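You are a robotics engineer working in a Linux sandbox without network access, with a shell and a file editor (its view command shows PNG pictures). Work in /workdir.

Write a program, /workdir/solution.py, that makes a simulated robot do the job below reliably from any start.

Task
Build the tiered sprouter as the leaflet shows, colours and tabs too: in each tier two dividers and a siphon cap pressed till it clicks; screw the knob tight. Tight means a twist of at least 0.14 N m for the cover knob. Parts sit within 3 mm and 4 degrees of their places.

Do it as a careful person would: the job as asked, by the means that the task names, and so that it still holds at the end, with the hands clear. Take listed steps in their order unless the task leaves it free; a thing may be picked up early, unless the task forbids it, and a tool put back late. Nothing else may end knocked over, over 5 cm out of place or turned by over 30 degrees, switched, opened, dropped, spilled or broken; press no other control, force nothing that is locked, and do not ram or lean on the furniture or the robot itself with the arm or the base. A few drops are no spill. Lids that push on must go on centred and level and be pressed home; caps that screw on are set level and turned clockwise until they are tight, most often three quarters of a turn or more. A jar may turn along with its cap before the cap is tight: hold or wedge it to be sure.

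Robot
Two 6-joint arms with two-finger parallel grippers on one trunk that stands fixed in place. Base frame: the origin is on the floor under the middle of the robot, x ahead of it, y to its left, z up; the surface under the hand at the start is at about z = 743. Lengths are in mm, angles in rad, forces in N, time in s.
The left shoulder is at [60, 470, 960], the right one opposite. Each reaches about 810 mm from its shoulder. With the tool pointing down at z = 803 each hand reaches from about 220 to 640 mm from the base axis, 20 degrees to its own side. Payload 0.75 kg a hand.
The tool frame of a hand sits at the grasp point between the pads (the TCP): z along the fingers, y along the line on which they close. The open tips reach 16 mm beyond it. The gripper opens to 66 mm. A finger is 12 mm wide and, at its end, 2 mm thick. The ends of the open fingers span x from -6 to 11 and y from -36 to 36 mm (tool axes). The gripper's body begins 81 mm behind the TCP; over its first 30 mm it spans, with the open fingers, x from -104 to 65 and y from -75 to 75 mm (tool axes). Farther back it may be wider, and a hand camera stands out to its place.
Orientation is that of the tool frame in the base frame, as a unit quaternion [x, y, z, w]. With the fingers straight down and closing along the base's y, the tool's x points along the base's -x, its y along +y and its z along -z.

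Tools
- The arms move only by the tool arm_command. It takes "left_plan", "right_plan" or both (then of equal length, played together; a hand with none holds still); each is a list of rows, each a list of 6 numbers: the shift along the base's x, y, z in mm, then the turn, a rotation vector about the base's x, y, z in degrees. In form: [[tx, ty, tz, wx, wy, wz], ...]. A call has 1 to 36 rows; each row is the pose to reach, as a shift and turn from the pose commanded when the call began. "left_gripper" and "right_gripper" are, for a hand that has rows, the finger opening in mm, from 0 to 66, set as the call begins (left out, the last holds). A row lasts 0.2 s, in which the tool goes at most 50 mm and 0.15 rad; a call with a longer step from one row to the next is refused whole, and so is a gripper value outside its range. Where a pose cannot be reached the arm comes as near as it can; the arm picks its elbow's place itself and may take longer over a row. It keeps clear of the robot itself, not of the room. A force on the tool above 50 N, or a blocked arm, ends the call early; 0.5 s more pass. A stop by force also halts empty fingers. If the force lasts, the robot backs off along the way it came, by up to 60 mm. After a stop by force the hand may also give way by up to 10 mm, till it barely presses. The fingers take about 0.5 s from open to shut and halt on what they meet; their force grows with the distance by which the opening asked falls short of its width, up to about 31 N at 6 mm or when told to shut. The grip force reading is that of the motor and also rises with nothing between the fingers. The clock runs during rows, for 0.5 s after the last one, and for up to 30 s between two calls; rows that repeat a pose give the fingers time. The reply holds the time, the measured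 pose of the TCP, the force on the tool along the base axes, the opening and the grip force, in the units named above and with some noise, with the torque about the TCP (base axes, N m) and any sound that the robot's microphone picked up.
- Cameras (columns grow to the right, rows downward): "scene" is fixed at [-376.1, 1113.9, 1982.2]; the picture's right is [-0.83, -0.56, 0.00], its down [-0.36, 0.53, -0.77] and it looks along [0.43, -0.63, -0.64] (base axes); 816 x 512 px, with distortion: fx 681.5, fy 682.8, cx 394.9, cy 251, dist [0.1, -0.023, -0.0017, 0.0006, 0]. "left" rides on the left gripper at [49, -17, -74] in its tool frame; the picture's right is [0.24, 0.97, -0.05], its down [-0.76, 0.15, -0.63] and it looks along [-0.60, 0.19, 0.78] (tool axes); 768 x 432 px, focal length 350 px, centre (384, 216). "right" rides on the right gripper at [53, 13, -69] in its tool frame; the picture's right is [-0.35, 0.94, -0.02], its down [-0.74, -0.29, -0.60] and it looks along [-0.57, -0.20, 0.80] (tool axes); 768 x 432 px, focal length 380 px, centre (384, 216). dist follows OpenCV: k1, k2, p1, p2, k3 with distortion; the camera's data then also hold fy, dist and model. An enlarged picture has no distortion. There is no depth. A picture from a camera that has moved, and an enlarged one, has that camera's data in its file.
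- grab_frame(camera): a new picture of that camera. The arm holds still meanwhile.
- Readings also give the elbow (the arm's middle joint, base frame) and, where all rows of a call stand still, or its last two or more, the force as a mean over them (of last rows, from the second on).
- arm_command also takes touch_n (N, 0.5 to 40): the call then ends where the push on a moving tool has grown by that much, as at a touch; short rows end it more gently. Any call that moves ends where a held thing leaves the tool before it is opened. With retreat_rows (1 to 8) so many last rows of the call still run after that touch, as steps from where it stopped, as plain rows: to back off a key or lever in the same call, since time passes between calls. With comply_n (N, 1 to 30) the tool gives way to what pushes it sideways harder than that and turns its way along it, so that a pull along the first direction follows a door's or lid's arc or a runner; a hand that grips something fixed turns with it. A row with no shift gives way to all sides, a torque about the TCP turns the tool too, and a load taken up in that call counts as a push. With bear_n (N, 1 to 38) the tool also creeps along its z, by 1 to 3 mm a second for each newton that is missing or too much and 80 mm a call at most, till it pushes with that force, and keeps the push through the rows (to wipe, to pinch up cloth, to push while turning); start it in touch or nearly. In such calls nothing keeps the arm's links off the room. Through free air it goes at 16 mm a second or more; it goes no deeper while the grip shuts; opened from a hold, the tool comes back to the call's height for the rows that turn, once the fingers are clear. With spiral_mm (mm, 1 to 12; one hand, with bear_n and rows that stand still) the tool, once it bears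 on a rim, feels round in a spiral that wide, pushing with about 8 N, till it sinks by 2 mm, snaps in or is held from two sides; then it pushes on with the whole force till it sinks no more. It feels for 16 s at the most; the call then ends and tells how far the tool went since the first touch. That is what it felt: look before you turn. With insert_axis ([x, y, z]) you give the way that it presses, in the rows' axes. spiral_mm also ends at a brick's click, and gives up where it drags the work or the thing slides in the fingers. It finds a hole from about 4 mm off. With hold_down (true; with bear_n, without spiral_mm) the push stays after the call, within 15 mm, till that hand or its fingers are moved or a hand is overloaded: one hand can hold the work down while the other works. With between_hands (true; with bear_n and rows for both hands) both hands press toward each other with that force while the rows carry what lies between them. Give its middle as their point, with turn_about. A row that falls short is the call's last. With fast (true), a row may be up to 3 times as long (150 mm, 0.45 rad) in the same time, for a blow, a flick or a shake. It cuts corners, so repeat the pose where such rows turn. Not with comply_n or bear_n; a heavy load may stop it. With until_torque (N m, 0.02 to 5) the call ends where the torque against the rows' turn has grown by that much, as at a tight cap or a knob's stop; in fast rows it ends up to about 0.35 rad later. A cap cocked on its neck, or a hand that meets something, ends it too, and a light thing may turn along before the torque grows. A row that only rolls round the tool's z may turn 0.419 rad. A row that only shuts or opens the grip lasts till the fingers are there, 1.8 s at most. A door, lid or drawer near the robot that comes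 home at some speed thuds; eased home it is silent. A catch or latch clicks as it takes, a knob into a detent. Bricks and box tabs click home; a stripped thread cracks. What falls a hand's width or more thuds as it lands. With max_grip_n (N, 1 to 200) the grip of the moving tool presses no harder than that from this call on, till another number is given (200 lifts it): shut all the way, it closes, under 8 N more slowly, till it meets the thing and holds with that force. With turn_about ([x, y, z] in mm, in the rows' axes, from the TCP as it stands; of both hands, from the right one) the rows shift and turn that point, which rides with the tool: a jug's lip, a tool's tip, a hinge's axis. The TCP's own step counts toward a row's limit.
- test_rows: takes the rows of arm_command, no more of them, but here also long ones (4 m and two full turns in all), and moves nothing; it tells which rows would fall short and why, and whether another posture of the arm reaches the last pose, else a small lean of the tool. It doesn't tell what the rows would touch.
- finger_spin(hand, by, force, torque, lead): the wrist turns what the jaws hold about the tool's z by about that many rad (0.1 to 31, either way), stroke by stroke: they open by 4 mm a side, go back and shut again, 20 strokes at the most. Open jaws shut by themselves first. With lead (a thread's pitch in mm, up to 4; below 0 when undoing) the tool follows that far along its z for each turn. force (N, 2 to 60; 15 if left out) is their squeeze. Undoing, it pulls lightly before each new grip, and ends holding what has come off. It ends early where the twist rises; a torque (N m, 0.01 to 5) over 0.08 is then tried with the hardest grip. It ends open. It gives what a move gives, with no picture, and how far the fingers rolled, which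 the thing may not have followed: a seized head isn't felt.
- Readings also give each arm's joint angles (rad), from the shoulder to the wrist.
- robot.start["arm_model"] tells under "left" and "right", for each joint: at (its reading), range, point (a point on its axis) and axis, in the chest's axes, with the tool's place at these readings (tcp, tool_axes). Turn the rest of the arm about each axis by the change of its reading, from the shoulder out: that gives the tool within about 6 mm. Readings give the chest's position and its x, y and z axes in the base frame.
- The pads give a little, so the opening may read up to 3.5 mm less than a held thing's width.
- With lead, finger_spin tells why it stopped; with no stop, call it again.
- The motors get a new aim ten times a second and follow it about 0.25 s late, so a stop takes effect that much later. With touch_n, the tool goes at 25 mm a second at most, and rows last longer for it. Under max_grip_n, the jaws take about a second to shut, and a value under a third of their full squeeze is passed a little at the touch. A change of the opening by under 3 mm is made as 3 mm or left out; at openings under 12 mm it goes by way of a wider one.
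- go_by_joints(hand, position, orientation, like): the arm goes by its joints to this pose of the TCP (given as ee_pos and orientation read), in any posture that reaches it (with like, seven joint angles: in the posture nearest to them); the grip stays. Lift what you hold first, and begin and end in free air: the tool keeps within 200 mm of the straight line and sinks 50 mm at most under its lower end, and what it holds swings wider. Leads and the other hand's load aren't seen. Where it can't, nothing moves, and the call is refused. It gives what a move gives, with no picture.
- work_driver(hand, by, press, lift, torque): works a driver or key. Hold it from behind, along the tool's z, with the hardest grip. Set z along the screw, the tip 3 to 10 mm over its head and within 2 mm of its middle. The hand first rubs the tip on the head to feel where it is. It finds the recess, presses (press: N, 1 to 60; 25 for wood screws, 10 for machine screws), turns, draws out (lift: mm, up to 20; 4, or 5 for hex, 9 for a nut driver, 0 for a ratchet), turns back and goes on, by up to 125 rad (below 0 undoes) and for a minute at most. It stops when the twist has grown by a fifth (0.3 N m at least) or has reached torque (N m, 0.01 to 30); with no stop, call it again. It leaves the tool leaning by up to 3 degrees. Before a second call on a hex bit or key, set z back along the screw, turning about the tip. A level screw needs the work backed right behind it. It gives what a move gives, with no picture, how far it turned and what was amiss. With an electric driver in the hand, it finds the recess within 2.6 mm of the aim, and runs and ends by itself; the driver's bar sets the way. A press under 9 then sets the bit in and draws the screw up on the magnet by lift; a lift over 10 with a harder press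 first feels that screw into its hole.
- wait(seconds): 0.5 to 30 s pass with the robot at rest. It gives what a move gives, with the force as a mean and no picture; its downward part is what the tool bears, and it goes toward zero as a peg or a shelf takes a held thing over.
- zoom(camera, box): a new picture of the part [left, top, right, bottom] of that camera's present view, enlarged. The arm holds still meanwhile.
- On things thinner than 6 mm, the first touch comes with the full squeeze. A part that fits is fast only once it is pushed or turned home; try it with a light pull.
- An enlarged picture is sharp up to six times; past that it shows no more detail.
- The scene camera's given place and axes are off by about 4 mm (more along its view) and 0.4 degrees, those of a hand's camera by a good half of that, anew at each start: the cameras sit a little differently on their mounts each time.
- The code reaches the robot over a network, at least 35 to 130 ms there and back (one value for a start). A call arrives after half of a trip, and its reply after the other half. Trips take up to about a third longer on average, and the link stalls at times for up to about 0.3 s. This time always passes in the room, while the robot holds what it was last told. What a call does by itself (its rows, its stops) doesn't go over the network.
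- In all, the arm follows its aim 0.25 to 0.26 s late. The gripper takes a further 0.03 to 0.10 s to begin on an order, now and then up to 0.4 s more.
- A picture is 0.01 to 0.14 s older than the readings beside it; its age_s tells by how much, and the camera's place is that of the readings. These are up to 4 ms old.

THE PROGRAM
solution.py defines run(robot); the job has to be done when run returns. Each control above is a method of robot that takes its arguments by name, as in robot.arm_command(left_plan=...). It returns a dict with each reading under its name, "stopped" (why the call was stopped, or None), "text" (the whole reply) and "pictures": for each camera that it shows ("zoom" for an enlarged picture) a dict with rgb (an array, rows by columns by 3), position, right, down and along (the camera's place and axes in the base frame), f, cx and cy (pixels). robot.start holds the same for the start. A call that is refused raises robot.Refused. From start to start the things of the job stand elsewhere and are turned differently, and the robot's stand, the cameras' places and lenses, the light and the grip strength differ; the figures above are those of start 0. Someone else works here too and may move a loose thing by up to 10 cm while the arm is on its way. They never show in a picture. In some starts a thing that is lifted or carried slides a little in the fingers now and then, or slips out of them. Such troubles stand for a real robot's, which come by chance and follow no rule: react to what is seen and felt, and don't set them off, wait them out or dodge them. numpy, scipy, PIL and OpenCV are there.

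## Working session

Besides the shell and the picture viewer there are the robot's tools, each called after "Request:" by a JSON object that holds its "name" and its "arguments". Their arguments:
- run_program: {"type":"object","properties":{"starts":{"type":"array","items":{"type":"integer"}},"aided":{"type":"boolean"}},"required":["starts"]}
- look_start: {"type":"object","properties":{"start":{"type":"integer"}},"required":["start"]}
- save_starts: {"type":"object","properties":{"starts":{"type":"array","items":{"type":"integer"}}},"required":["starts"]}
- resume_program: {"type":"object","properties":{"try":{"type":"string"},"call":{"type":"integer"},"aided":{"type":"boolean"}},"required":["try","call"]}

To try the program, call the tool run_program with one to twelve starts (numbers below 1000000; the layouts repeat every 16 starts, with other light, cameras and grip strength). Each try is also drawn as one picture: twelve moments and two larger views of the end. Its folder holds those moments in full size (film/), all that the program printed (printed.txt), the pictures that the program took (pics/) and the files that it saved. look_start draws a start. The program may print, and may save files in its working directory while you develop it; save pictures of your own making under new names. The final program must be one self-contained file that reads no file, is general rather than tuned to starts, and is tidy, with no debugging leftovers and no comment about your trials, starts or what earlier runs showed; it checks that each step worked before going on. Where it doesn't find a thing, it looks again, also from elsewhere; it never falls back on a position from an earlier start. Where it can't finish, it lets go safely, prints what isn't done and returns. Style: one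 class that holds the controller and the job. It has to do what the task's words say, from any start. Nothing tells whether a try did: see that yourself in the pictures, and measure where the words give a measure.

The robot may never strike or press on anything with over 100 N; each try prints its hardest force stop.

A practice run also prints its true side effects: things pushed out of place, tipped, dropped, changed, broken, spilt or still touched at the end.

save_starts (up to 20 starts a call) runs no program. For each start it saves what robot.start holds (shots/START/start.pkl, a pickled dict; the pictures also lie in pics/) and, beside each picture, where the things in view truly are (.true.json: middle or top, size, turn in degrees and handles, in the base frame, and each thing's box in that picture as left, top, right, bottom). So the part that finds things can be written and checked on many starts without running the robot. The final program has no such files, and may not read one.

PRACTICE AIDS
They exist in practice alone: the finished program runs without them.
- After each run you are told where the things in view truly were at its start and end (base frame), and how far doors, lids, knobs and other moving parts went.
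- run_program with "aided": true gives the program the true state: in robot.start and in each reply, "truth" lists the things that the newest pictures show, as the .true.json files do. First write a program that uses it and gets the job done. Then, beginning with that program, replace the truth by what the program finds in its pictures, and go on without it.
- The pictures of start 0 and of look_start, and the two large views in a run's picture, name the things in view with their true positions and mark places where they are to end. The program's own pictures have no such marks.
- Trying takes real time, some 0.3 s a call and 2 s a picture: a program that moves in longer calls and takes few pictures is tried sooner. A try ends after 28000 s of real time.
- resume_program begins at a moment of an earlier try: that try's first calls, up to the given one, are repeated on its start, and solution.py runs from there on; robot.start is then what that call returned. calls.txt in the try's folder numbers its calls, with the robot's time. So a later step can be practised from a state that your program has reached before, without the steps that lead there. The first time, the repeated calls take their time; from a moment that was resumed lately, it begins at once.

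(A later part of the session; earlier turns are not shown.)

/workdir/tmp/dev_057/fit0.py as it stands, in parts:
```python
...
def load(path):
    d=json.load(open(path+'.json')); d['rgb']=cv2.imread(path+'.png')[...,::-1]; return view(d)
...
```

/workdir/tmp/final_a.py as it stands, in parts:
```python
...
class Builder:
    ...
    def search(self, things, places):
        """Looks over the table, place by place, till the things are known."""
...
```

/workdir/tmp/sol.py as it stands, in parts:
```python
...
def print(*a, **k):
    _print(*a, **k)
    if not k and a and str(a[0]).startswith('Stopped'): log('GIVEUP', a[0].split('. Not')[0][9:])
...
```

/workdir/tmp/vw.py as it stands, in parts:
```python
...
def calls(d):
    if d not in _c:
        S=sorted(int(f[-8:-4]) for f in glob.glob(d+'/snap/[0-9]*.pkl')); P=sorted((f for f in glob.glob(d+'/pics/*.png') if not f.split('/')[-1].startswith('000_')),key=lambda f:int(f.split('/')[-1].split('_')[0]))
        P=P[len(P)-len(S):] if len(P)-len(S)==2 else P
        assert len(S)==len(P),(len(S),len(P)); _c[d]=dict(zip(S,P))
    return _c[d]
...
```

```bash
cd /workdir; cat dev/p1.py
```

```text
"""Builds the tiered sprouter.

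Wire models of the parts are fitted to the hand cameras' pictures. One Kalman filter holds the parts' poses, their
common size and the errors of both arms and cameras. One hand sets each part in while the other one watches from the
side. Lengths are in mm, angles in rad; poses are 4 x 4 matrices, and a part's origin is the middle of its underside.
"""
from contextlib import suppress
from types import SimpleNamespace as Record

import cv2
import numpy as np
from numpy import pi, radians
from numpy.linalg import inv, norm
from scipy.spatial import ConvexHull
from scipy.spatial.transform import Rotation

X, Y, Z = 0, 1, 2


# ---------------------------------------------------------------- geometry

def turn(axis, angle):
    """Rotations about a coordinate axis, one for each angle."""
    pose = np.zeros(np.shape(angle) + (4, 4))
    i, j = (axis + 1) % 3, (axis + 2) % 3
    pose[..., axis, axis] = pose[..., 3, 3] = 1
    pose[..., i, i] = pose[..., j, j] = np.cos(angle)
    pose[..., j, i] = np.sin(angle)
    pose[..., i, j] = -pose[..., j, i]
    return pose


def shift(x=0., y=0., z=0.):
    """Translations, one for each set of coordinates."""
    pose = np.zeros(np.broadcast(x, y, z).shape + (4, 4)) + np.eye(4)
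    pose[..., X, 3], pose[..., Y, 3], pose[..., Z, 3] = x, y, z
    return pose


def rigid(axes, position):
    u, _, vt = np.linalg.svd(axes)
    pose = shift(*position)
    pose[:3, :3] = u @ vt
    return pose


def product(*factors):
    """All products of one pose from each factor."""
    poses = np.eye(4)[None]
    for factor in factors:
        poses = (poses[:, None] @ np.reshape(factor, (-1, 4, 4))).reshape(-1, 4, 4)
    return poses


def nudged(pose, change):
    """The pose shifted by change[:3] and turned about its own origin by change[3:]."""
    moved = pose.copy()
    moved[:3, 3] += change[:3]
    moved[:3, :3] = cv2.Rodrigues(np.array(change[3:], float))[0] @ pose[:3, :3]
    return moved


def change_between(start, end):
    return np.r_[end[:3, 3] - start[:3, 3], Rotation.from_matrix(end[:3, :3] @ start[:3, :3].T).as_rotvec()]


def apply(pose, points):
    points = np.asarray(points, float)
    offset = pose[..., None, :3, 3] if points.ndim > 1 else pose[..., :3, 3]
    return points @ np.swapaxes(pose[..., :3, :3], -1, -2) + offset


def unit(vectors):
    return vectors / np.maximum(norm(vectors, axis=-1, keepdims=True), 1e-9)


def ramp(value, zero, one):
    return np.clip((value - zero) / (one - zero), 0, 1)


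def around(count):
    return np.arange(count) * 2 * pi / count


def lean(pose):
    """Angle between a pose's z axis and the upward direction."""
    return np.arccos(np.clip(pose[..., Z, Z], -1, 1))


def twists(axes, points):
    """Columns (velocity at the room's origin, spin) of unit turns about the given axes through the given points."""
    return np.vstack([np.cross(points, axes).T, axes.T])


def at_point(columns, point):
    """The same twists as columns (velocity at the point, spin)."""
    return np.vstack([columns[:3] + np.cross(columns[3:].T, point).T, columns[3:]])


# ---------------------------------------------------------------- arms

SHOULDERS = {'left': np.array([60., 470., 960.]), 'right': np.array([60., -470., 960.])}
SENSES = {'left': np.array([-1, 1, 1, -1, 1, -1]), 'right': np.ones(6)}
UPPER_ARM, FOREARM, HAND = np.hypot(300, 59.55), 300., 199.7
CROOK = np.arctan2(59.55, 300)
STRETCH = 598.
JOINT_AXES = (Z, Y, Y, X, Y, X)
LOWEST_JOINTS = np.array([-2., -1.6, .2, -1.7, .3, -2.95])
HIGHEST_JOINTS = np.array([2., 1.19, 3.05, 1.7, 2.13, 2.95])
STIFFNESS = 1e3 * np.array([140, 190, 235, 65, 115, 10])
OPEN = 66.
TIP = np.array([3.4, 0., 16.])
DOWN = turn(Y, pi)
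BULK = np.array([[0, y, -94, 22] for y in (-60, -30, 0, 30, 60)] + [[0, 0, -135, 36], [0, 0, -190, 42], [-78, 0, -130, 36]])


def links(shoulder, joints):
    """Frames of the six joints and, last, of the tool."""
    q = np.moveaxis(joints, -1, 0)
    frames = [shift(*shoulder) @ turn(Z, q[0])]
    for step in (turn(Y, q[1] + CROOK), shift(z=UPPER_ARM) @ turn(Y, q[2] - CROOK - pi / 2),
                 shift(FOREARM) @ turn(X, q[3]), turn(Y, q[4]), turn(X, q[5]), turn(Y, pi / 2) @ shift(z=HAND)):
        frames.append(frames[-1] @ step)
    return frames


def joint_twists(frames):
    return twists(np.array([frame[:3, axis] for frame, axis in zip(frames, JOINT_AXES)]),
                  np.array([frame[:3, 3] for frame in frames[:6]]))


def tool_slopes(frames):
    """How each joint shifts and turns the tool."""
    return at_point(joint_twists(frames), frames[-1][:3, 3])


def levers(frames):
    """How far the hand's weight hangs out from each joint, as a share of the most."""
    hand = apply(frames[-1], (0, 0, -140))
    arms = [frame[..., X, axis] * (frame[..., Y, 3] - hand[..., Y]) - frame[..., Y, axis] * (frame[..., X, 3] - hand[..., X])
            for frame, axis in zip(frames, JOINT_AXES)]
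    return np.stack(arms, -1) / (600, 600, 300, 60, 60, 60)


def resting_lags(shoulder, joints):
    """Where each joint comes to rest against its command, having moved up and having moved down."""
    load = levers(links(shoulder, joints))
    return (1e-3 * ((-2.5, -8, -1.5, -2.5, -3.5, -3) + load * (0, 15, 0, 0, 0, 0)),
            1e-3 * ((2.5, 4, 8, 2.5, 4.5, 3) + load * (0, 48, 8, 0, 0, 0)))


def joints_for(shoulder, pose):
    """Joint angles for tool poses (as near as the arm's length allows), and the stretch that the poses ask for."""
    wrist = pose[..., :3, 3] - HAND * pose[..., :3, Z] - shoulder
    stretch = norm(wrist, axis=-1)
    span = np.clip(stretch, 20, STRETCH + 4)
    waist = np.arctan2(wrist[..., Y], wrist[..., X])
    slope = np.arctan2(norm(wrist[..., :2], axis=-1), wrist[..., Z])
    slope -= np.arccos((UPPER_ARM ** 2 + span ** 2 - FOREARM ** 2) / (2 * UPPER_ARM * span))
    bend = np.arccos((span ** 2 - UPPER_ARM ** 2 - FOREARM ** 2) / (2 * UPPER_ARM * FOREARM))
    rest = turn(Y, pi / 2 - slope - bend) @ turn(Z, -waist) @ pose @ turn(Y, -pi / 2)
    return np.stack([waist, slope - CROOK, bend + CROOK, np.arctan2(rest[..., 1, 0], -rest[..., 2, 0]),
                     np.arccos(np.clip(rest[..., 0, 0], -1, 1)), np.arctan2(rest[..., 0, 1], rest[..., 0, 2])],
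                    -1), stretch


def finger_section(depth, side):
    """Corners of a finger's cross-section at some depth from its tip, with the pad at y = 0."""
    wide = min(depth, 56)
    return [[x, side * y, TIP[Z] - depth] for x in (-1.6 - .4 * wide, 8.5 + .28 * wide)
            for y in (.08 * depth, 2.1 + .44 * wide)]


def hand_spheres(opening, camera):
    """Middles (in the tool frame) and radii of spheres that cover the fingers, the gripper's body and its cameras."""
    spheres = [*BULK, [*apply(camera, (0, 0, -9)), 15]]
    for side in (-1, 1):
        for depth in (0, 4, 8, 13, 19, 26, 34, 44, 56, 70):
            corners = np.array(finger_section(depth, side)) + (0, side * opening / 2, 0)
            spheres += [[*point, 0] for point in (*corners, (corners[1] + corners[3]) / 2)]
    return np.array(spheres)


# ---------------------------------------------------------------- the parts, at their nominal size

def rounded(half_x, half_y, radius, z, x=0.):
    """Outline of a rectangle with round corners, anticlockwise from above."""
    return np.array([[x + sx * (half_x - radius) + radius * np.cos(a), sy * (half_y - radius) + radius * np.sin(a), z]
                     for k, (sx, sy) in enumerate([(1, 1), (-1, 1), (-1, -1), (1, -1)])
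                     for a in np.linspace(0, pi / 2, 5) + k * pi / 2])


def circle(radius, z, x=0., count=40):
    return np.c_[x + radius * np.cos(around(count)), radius * np.sin(around(count)), np.full(count, z)]


def lathe(*profile, x=0., count=40):
    return np.vstack([circle(radius, z, x, count) for radius, z in profile])


def slab(half_x, half_y, radius, low, high, bevel, x=0.):
    """Corner points of a block with round corners and bevelled edges."""
    steps = [(bevel * (1 - np.cos(a)), bevel * (1 - np.sin(a))) for a in radians([0, 30, 60, 90])]
    return np.vstack([rounded(half_x - inset, half_y - inset, max(radius - inset, .01), z, x)
                      for inset, rise in steps for z in (low + rise, high - rise)])


def block(xs, ys, zs):
    return np.array([[x, y, z] for x in xs for y in ys for z in zs], float)


def tray(half_x, half_y, wall, low, floor, high):
    """Floor and four walls as blocks."""
    xs, ys = (3.5 - half_x, half_x - 3.5), (3.5 - half_y, half_y - 3.5)
    return ([block((1.8 - half_x, half_x - 1.8), (1.8 - half_y, half_y - 1.8), (low, floor))]
            + [block(xs, (side * half_y, side * (half_y - wall)), (low, high)) for side in (-1, 1)]
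            + [block((side * half_x, side * (half_x - wall)), ys, (low, high)) for side in (-1, 1)])


def outline(points, tone=None, sure=True):
    """The silhouette of a convex body. Edges that are not sure may be missing in a good picture."""
    return Record(points=points, closed=True, convex=True, tone=tone, sure=sure)


def border(points, tone=None, sure=True, closed=True):
    """A line on a surface, with the tone (the part's own if left out) on its left-hand side."""
    return Record(points=np.array(points, float), closed=closed, convex=False, tone=tone, sure=sure)


def shape(name, edges, solids, margin=-.5, ridges=None, play=(1.5, .3, 2, .025, .04, .01), **traits):
    """A model: edges to look for, and convex solids that hide things (grown by the margin) and stand in the way.

    The play tells how far the thing may sit shifted and turned in a fresh grip.
    """
    faces = [np.unique(ConvexHull(points).equations.round(5), axis=0) for points in solids]
    corners = np.vstack(solids)
    return Record(name=name, edges=edges, solids=solids, margin=margin, ridges=ridges, corners=corners, play=np.array(play),
                  planes=np.vstack(faces), hull=np.unique(ConvexHull(corners).equations.round(5), axis=0),
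                  starts=np.cumsum([0] + [len(planes) for planes in faces[:-1]]), height=corners[:, Z].max(),
                  radius=norm(corners - (0, 0, corners[:, Z].max() / 2), axis=1).max(), **traits)


def pinches(places, tilts):
    """Poses of the fingertips with their lowest point at the places, closing along their y and tilted about it."""
    tilts = radians(tilts)
    return product(places, shift(z=5 * abs(np.sin(tilts))) @ turn(Y, tilts), DOWN)


def finger(side):
    line = np.array([[15.5, 17.1, -19], [8.2, 2.2, 16.2], [8.7, 0, 16], [-1.5, 0, 16], [-13.8, 3.3, -19]]) * (1, side, 1)
    body = np.vstack([finger_section(depth, side) for depth in (0, 56, 75)])
    return shape(f'finger {side}', [border(line[::side], closed=False)], [body], margin=1.5)


def gripper_body(camera):
    spheres = [sphere for sphere in hand_spheres(0, camera) if sphere[3]]
    return shape('gripper', [], [sphere[:3] + block(*[(-sphere[3], sphere[3])] * 3) for sphere in spheres])


BOTH_WAYS = turn(Z, [0, pi])
UPRIGHT = np.eye(4)
TILTS = (-32, -24, -16, -8, 0, 8, 16, 24, 32)
STEM_X, SLOT_X = 50.1, 24.
LABEL = block(np.linspace(-23, 23, 9), (-59.6,), np.linspace(11, 29, 5))
BESIDE_LABEL = block((-46, -40, -34, 34, 40, 46), (-58,), np.linspace(11, 29, 5))
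NOTCHES = block((-11,), np.linspace(-36, 36, 7), (4,))
LYING = shift(-12, 0, 2) @ turn(Y, pi / 2)
TAB = block(np.linspace(80, 90, 4), np.linspace(-16, 16, 8), (35.5,))

BASE = shape(
    'base',
    [border(rounded(77.6, 57.6, 5.6, 41.6)), border(rounded(72.9, 52.9, 3, 41.6)[::-1], sure=False),
     outline(np.vstack([slab(77.3, 57.3, 6, 0, 20, 6), slab(78, 58, 6, 20, 42, 1.5)]), sure=False)],
    tray(78, 58, 5, 4, 5, 42) + [block((-72, 72), (-52, 52), (0, 4))], ridges=tray(78, 58, 5, 42, 42, 42)[1:],
    stances=[UPRIGHT], twins=BOTH_WAYS, cell=2.5, yaws=around(90)[:45], gates=(), across=5.5, gape=26.,
    grips=pinches(product(BOTH_WAYS, [shift(0, 55.3, 19), shift(75.3, 0, 19) @ turn(Z, pi / 2)], BOTH_WAYS), TILTS))
TIER = shape(
    'tier',
    [outline(slab(75, 55, 6, 7.2, 40, 1)), outline(slab(71.3, 51.3, 4, 0, 7.4, 1)),
     outline(slab(9.8, 19.8, 1.5, 31, 35, 1.5, 83), sure=False), border(circle(2, 22, STEM_X)[::-1], sure=False),
     border(rounded(74.8, 54.8, 5.8, 39.6), 'light', False), border(rounded(72.7, 52.7, 3.7, 39.6)[::-1], 'light', False)],
    tray(75, 55, 2.4, 6, 8, 40) + [block((-71, 71), (-51, 51), (0, 8)), block((74, 93), (-20, 20), (31, 35))],
    stances=[UPRIGHT], twins=UPRIGHT[None], cell=3., yaws=around(72), gates=(6,), stirs=(3, 5), across=2.4,
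    gape=22.,
    grips=pinches(product([shift(0, 53.8, 19), shift(0, -53.8, 19), shift(-73.8, 0, 19) @ turn(Z, pi / 2)], BOTH_WAYS),
                  TILTS))
COVER = shape(
    'cover',
    [outline(slab(75, 55, 6, 6, 10, .3)), border(rounded(74.9, 54.9, 6, 10), 'light'),
     border(rounded(75, 55, 6, 6), 'crease', False), outline(slab(71.3, 51.3, 4, 0, 7, .5), sure=False)]
    + [border(rounded(1, 30, .01, 10, x)[::-1], sure=False) for x in (-56, -48, -40, 40, 48, 56)],
    [np.vstack([rounded(75, 55, 6, z) for z in (6, 10)]), block((-70, 70), (-50, 50), (0, 8)),
     lathe((11, 9), (11, 21), count=12), lathe((3.2, 20), (3.2, 31), count=8)],
    ridges=tray(75, 55, 5, 10, 10, 10)[1:],
    stances=[UPRIGHT], twins=BOTH_WAYS, cell=2.5, yaws=around(90)[:45], gates=(6,), stirs=(3, 5), across=22.,
    gape=42., grips=pinches(turn(Z, around(16)) @ shift(z=11.5), TILTS[1:-1]))
DIVIDER = shape(
    'divider',
    [border(rounded(2, 51.3, .01, 24)), outline(block((-2, 2), (-51.3, 51.3), (0, 24)), sure=False)],
    [block((-2, 2), (-51.3, 51.3), (0, 24))], ridges=[block((-2, 2), (-51.3, 51.3), (24,))],
    stances=[UPRIGHT], twins=BOTH_WAYS, cell=1.4, yaws=around(180)[:90], gates=(32, 18), stirs=(3, 4.5), across=4.,
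    gape=17., play=(1.5, .2, 2, .01, .04, .006),
    grips=pinches(product(shift(0, (-16, 0, 16), 14), turn(Z, [-pi / 2, pi / 2])), TILTS))
FALLEN = shape(
    'fallen divider',
    [outline(block((-12, 12), (-51.3, 51.3), (0, 4)), sure=False), border(rounded(12, 51.3, .01, 4))],
    [block((-12, 12), (-51.3, 51.3), (0, 4))],
    stances=[shift(z=9), shift(z=9) @ turn(Y, .7), shift(z=9) @ turn(Y, -.7), shift(z=41)], twins=UPRIGHT[None], cell=2.,
    yaws=around(120)[:60], across=24., gape=36.,
    grips=pinches(product(shift(0, (-44, -35, -26, 26, 35, 44), .5), turn(Z, [-pi / 2, pi / 2])), (-8, 0, 8)))
CAP = shape(
    'cap',
    [outline(lathe((8, 0), (8, 17), (5, 20)), 'redder'), border(circle(4.3, 0), 'light'),
     border(circle(5, 20), 'crease'), border(circle(8, 17), 'crease')],
    [lathe((8, 0), (8, 17), (5, 20), count=12)],
    stances=[UPRIGHT, shift(-10, 0, 8) @ turn(Y, pi / 2), shift(z=20) @ DOWN], twins=None, cell=.8, yaws=around(24),
    gates=(12,), stirs=(3, 5, 7), across=16., gape=30., grips=pinches(turn(Z, around(16)) @ shift(z=10), TILTS))
KNOB = shape(
    'knob',
    [outline(lathe((15, 4.7), (15, 15.8), (14.6, 17.4), (13.4, 18.6), (11.8, 19)))],
    [lathe((15, 4.7), (15, 17), (13, 19), count=12), lathe((9, 0), (9, 5), count=8)],
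    stances=[UPRIGHT, shift(-10, 0, 15) @ turn(Y, pi / 2), shift(z=19) @ DOWN], twins=None, cell=1., yaws=around(24),
    gates=(10,), stirs=(), across=30., gape=48.,
    grips=pinches(turn(Z, around(16)) @ shift(z=6), TILTS) @ shift(TIP[X]))
FINGERS = {side: finger(side) for side in (-1, 1)}


def gap_to(model, points, filled=True):
    """How far points in the model's frame lie outside it (a lower bound; below zero inside), its hollows filled or not."""
    planes, starts = (model.hull, [0]) if filled else (model.planes, model.starts)
    return np.maximum.reduceat(points @ planes[:, :3].T + planes[:, 3], starts, axis=-1).min(-1)


def hidden_by(model, points, eye):
    """Which points the model's solids hide from the eye (or from an eye each); all in the model's frame."""
    normals, offsets = model.planes[:, :3], model.planes[:, 3] - model.margin
    near, far = points @ normals.T + offsets, eye @ normals.T + offsets
    crossing = near / (near - far + 1e-12)
    enters = np.maximum.reduceat(np.where(near > 0, np.where(far > 0, 2, crossing), 0), model.starts, axis=1)
    leaves = np.minimum.reduceat(np.where((near <= 0) & (far > 0), crossing, 1), model.starts, axis=1)
    return (enters < leaves).any(1)


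# ---------------------------------------------------------------- pictures

HUES = {'green': (105, 22, .3), 'yellow': (45, 12, .52), 'orange': (22, 11, .52), 'red': (-3, 15, .5),
        'dark green': (115, 50, .14), 'greenish': (108, 63, .14)}


def tone_measures(rgb, tone):
    """For each pixel: how surely it has the tone (0 to 1), and a value that drops where the tone ends."""
    hue, saturation, value = np.moveaxis(cv2.cvtColor(np.ascontiguousarray(rgb, 'f4'), cv2.COLOR_RGB2HSV), -1, 0)
    if tone in ('white', 'grey'):
        return ramp(saturation, .42, .26) * ramp(value, 25, 50), .6 * np.log(value + 20) - saturation
    if tone in ('light', 'crease'):
        return np.ones_like(value), np.log(value + 10)
    if tone in ('redder', 'ruddy'):
        redness = np.log((rgb[..., 0] + 4) / (rgb[..., 1] + 4))
        return ramp(redness + .4 * (tone == 'ruddy'), .25, .5), .7 * redness
    if tone in ('black', 'dark'):
        return ramp(value / (1 if tone == 'black' else 2), 75, 50), -np.log(value + 10)
    middle, width, least = HUES[tone]
    off = abs((hue - middle + 180) % 360 - 180)
    level = saturation * value / (value + 10) * ramp(off, width + 14, width - 6)
    if tone == 'greenish':
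        level += np.log(rgb + 4) @ (-.8, .8, -.3)
    return ramp(off, width + 3, width - 3) * ramp(saturation, least - .08, least + .08) * ramp(value, 12, 30), level


def colour_gains(pictures):
    """Gains for red, green and blue that make the nearly grey parts of the pictures grey."""
    colours = np.vstack([np.asarray(rgb, 'f4')[::6, ::6].reshape(-1, 3) for rgb in pictures])
    colours, gains = colours[(colours.min(1) > 50) & (colours.max(1) < 240)], np.ones(3, 'f4')
    for _ in range(3):
        greys = colours[(colours * gains).min(1) > .8 * (colours * gains).max(1)]
        if len(greys) > 200:
            gains = np.median(greys.mean(1, keepdims=True) / greys, 0)
    return gains


def project(view, points):
    """Pixels and camera coordinates of points in the room."""
    local = apply(inv(view.pose), points)
    return view.centre + view.f * local[..., :2] / np.maximum(local[..., 2:], 1), local


def in_picture(view, pixels, margin=3):
    return ((pixels > margin) & (pixels < np.array(view.size) - 1 - margin)).all(-1)


def colours_at(view, points):
    return cv2.remap(view.rgb, project(view, points)[0][None].astype('f4'), None, cv2.INTER_LINEAR)[0]


def toned(view, points, tone):
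    """How surely the view shows the tone at each of the points in the room."""
    return tone_measures(colours_at(view, points)[None], tone)[0][0]


def edge_points(model, eye, focal, spacing):
    """Points along the model's edges, so many pixels apart as seen from the eye: places, directions, edge numbers."""
    segments, numbers = [], []
    for number, edge in enumerate(model.edges):
        points = edge.points
        if edge.convex:
            ahead = unit(np.clip(eye, points.min(0), points.max(0)) - eye)
            right = unit(np.cross(ahead, (.3, .5, .81)))
            local = (points - eye) @ np.array([right, np.cross(ahead, right), ahead]).T
            flat = 1000 * local[:, :2] / np.maximum(local[:, 2:], .1)
            points = points[cv2.convexHull(flat.astype('f4'), clockwise=True, returnPoints=False)[:, 0]]
        pairs = np.stack([points, np.roll(points, -1, 0)], 1)[:None if edge.closed else -1]
        segments.append(pairs)
        numbers += [number] * len(pairs)
    first, last = np.moveaxis(np.vstack(segments) - eye, 1, 0)
    lengths = norm(unit(first) - unit(last), axis=1) * focal + 1e-9
    ends = np.cumsum(lengths)
    along = np.arange(spacing / 2, ends[-1], np.clip(ends[-1] / 120, 1.5, spacing))
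    i = np.searchsorted(ends, along)
    share = 1 - (ends[i] - along) / lengths[i]
    near, far = share * norm(first[i], axis=1), (1 - share) * norm(last[i], axis=1)
    steps = last[i] - first[i]
    return eye + first[i] + steps * (near / (near + far))[:, None], unit(steps), np.array(numbers)[i]


def edge_evidence(rgb, pixels, normals, tones, reach):
    """Along each outward normal, pixel by pixel: how much it looks like the end of the tone, and where exactly."""
    steps = np.arange(-reach - 6, reach + 7)
    profile = 0
    for aside in (-1.6, 0, 1.6):
        grid = (pixels + aside * normals[:, ::-1] * (1, -1))[:, None] + normals[:, None] * steps[:, None]
        profile += cv2.remap(rgb, grid.astype('f4'), None, cv2.INTER_LINEAR, borderMode=cv2.BORDER_REPLICATE) / 3

    def at(values, offset):
        return values[:, 6 + offset:7 + offset + 2 * reach]

    slope = 2 * norm(np.gradient(profile, axis=1), axis=2)
    before, here, after = at(slope, -1), at(slope, 0), at(slope, 1)
    places = steps[6:-6] + np.clip((before - after) / (2 * np.minimum(before + after - 2 * here, -1e-3)), -.5, .5)
    sure, level = np.zeros((2,) + slope.shape)
    for tone in set(tones):
        sure[tones == tone], level[tones == tone] = tone_measures(profile[tones == tone], tone)
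    drop = sum(weight * (at(level, -k) - at(level, k)) for k, weight in enumerate((.25, .25, .2, .1, .1, .1), 1))
    drop = np.where(np.isin(tones, ('crease', 'grey'))[:, None], abs(drop), drop)
    drop = np.clip(drop / np.clip(.8 * drop.max(1, keepdims=True), .12, .45), 0, 1)
    peaks = (here >= before) & (here > after)
    return peaks * here ** 2 / (here ** 2 + 50) * np.maximum(at(sure, -4), at(sure, -2)) * drop ** 2, places


def best_slide(evidence, normals, reach):
    """The shift in the picture that brings most points of an outline onto edges."""
    width = 2 * (reach // 10) + 3
    spread = cv2.blur(cv2.dilate(evidence.astype('f4'), np.ones((1, width))), (width, 1))
    slides = np.mgrid[-reach:reach + 1:2, -reach:reach + 1:2].reshape(2, -1).T
    slides = slides[norm(slides, axis=1) <= reach]
    votes = spread[np.arange(len(normals)), np.rint(slides @ normals.T).astype(int) + reach].sum(1)
    return slides[np.argmax(votes * (1 - .2 * (slides ** 2).sum(1) / reach ** 2))]


def support(weights, normals):
    """The share of an outline that was found, weighing the direction in which least of it was found."""
    if len(weights) < 8:
        return 0.
    facing = (normals @ np.array([np.cos(around(16)[:8]), np.sin(around(16)[:8])])) ** 4
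    return (weights.mean() + ((weights @ facing + weights.mean()) / (facing.sum(0) + 1)).min()) / 2


def fill_hull(image, points, value):
    hull = cv2.convexHull(np.rint(np.clip(points, -4000, 4000) * 8).astype('i4'))
    cv2.fillConvexPoly(image, hull, value, shift=3)


def from_above(view, image, low, high, cell, z):
    """The image as it would lie on the level z between two corners (x, y): rows run along x, columns along y."""
    x, y = np.meshgrid(np.arange(low[X], high[X], cell), np.arange(low[Y], high[Y], cell), indexing='ij')
    pixels = project(view, np.dstack([x, y, np.full_like(x, z)]))[0]
    return cv2.remap(image.astype('f4'), np.clip(pixels, -9, 9999).astype('f4'), None, cv2.INTER_LINEAR)
```

```bash
cd /workdir; python3 - <<'E'
import glob,cv2,re,numpy as np
rows=[]
def tile(f,lab):
    t=cv2.resize(cv2.imread(f),(225,127),interpolation=cv2.INTER_AREA); t=(255*(t/255)**.7).astype('u1'); cv2.putText(t,lab,(3,12),0,.42,(255,255,255),1); return t
for d in sorted(glob.glob('runs/06[45]_*')):
    g=[int(l.split()[0]) for l in open(d+'/calls.txt') if 'go_by' in l][2:]
    if not g: continue
    print(d,g); P={int(re.search(r'/(\d+)_[a-z]+.png',f)[1]):f for f in glob.glob(d+'/pics/*.png')}; N=sorted(P)
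    for n in g[::2]:
        i=np.searchsorted(N,n); rows.append(np.hstack([tile(P[k],f"{d.split('start')[1]} #{k}") for k in N[i-4:i+4]]))
rows.append(np.hstack([tile('runs/065_start678410/pics/312_zoom.png','678410 #312')]+[np.zeros((127,225,3),'u1')]*7))
cv2.imwrite('tmp/a.png',np.vstack(rows))
E
```

```text
runs/064_start201 [615, 617]
runs/064_start206 [584, 609]
runs/064_start211 [440, 449]
runs/065_start567209 [268, 270, 669, 671]
```

View /workdir/tmp/a.png

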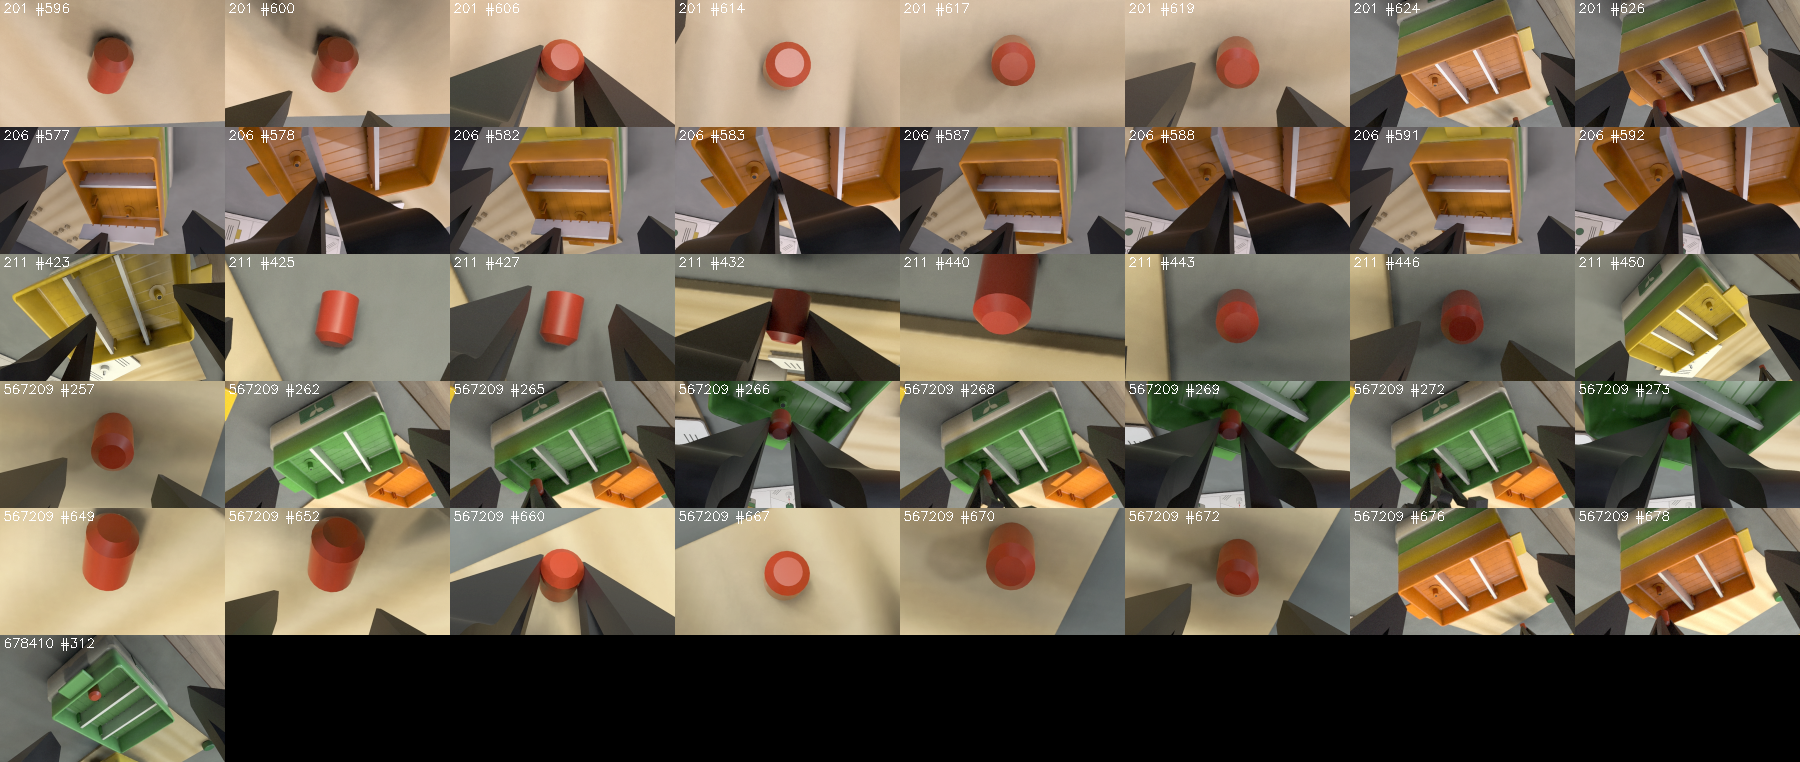

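Request:
{"name": "save_starts", "arguments": {"starts": [120001,789611]}}

```text
shots/120001: start.pkl, pics/000_scene.true.json, pics/000_right.true.json, pics/000_left.true.json
shots/789611: start.pkl, pics/000_scene.true.json, pics/000_right.true.json, pics/000_left.true.json
```

```bash
cd /workdir; python3 - <<'E'
import json,glob
for s in (120001,789611):
    for f in glob.glob(f'shots/{s}/**/*.true.json',recursive=True):
        j=json.load(open(f)); j=j if isinstance(j,list) else j.get('things',j)
        print(s,f.split('/')[-1],[(t['name'],t['centre'],t['yaw']) for t in j if 'siphon board' in t['name']])
E
cmp solution.py runs/065_start901212/solution.py && cmp solution.py runs/064_start200/solution.py && echo same-as-tested; grep -c "^class " solution.py; grep -n -i "truth\|debug\|todo\|open(" solution.py
```

```text
120001 000_scene.true.json []
120001 000_right.true.json []
120001 000_left.true.json []
789611 000_scene.true.json []
789611 000_right.true.json []
789611 000_left.true.json []
same-as-tested
1
```

```bash
cd /workdir; python3 - <<'E'
import json,glob
for f in sorted(glob.glob('shots/*/pics/*.true.json')):
    s=int(f.split('/')[1])
    if s%16 not in (120001%16,789611%16): continue
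    j=json.load(open(f)); j=j if isinstance(j,list) else j.get('things',j)
    b=[(t['centre'],t['yaw']) for t in j if 'siphon board' in t['name']]
    if b: print(s,s%16,b)
import pickle,os,sys
sys.path.insert(0,'tmp'); os.environ['OFFLINE']='1'
for d in ('060_start161','059_start145','061_start171'):
    for f in sorted(glob.glob(f'runs/{d}/snap/[0-9]*.pkl'))[:25]:
        b=[(t['centre'],t['yaw']) for t in pickle.load(open(f,'rb'))[1]['truth'] if 'siphon board' in t['name']]
        if b: print(d,f[-8:],b); break
E
```

```text
11 11 [([411.0, 328.0, 749.0], -89.0)]
11 11 [([411.0, 328.0, 749.0], -89.0)]
11 11 [([411.0, 328.0, 749.0], -89.0)]
060_start161 0006.pkl [([449.0, 211.0, 735.0], -99.0)]
059_start145 0006.pkl [([449.0, 211.0, 735.0], -99.0)]
061_start171 0006.pkl [([411.0, 328.0, 749.0], -89.0)]
```

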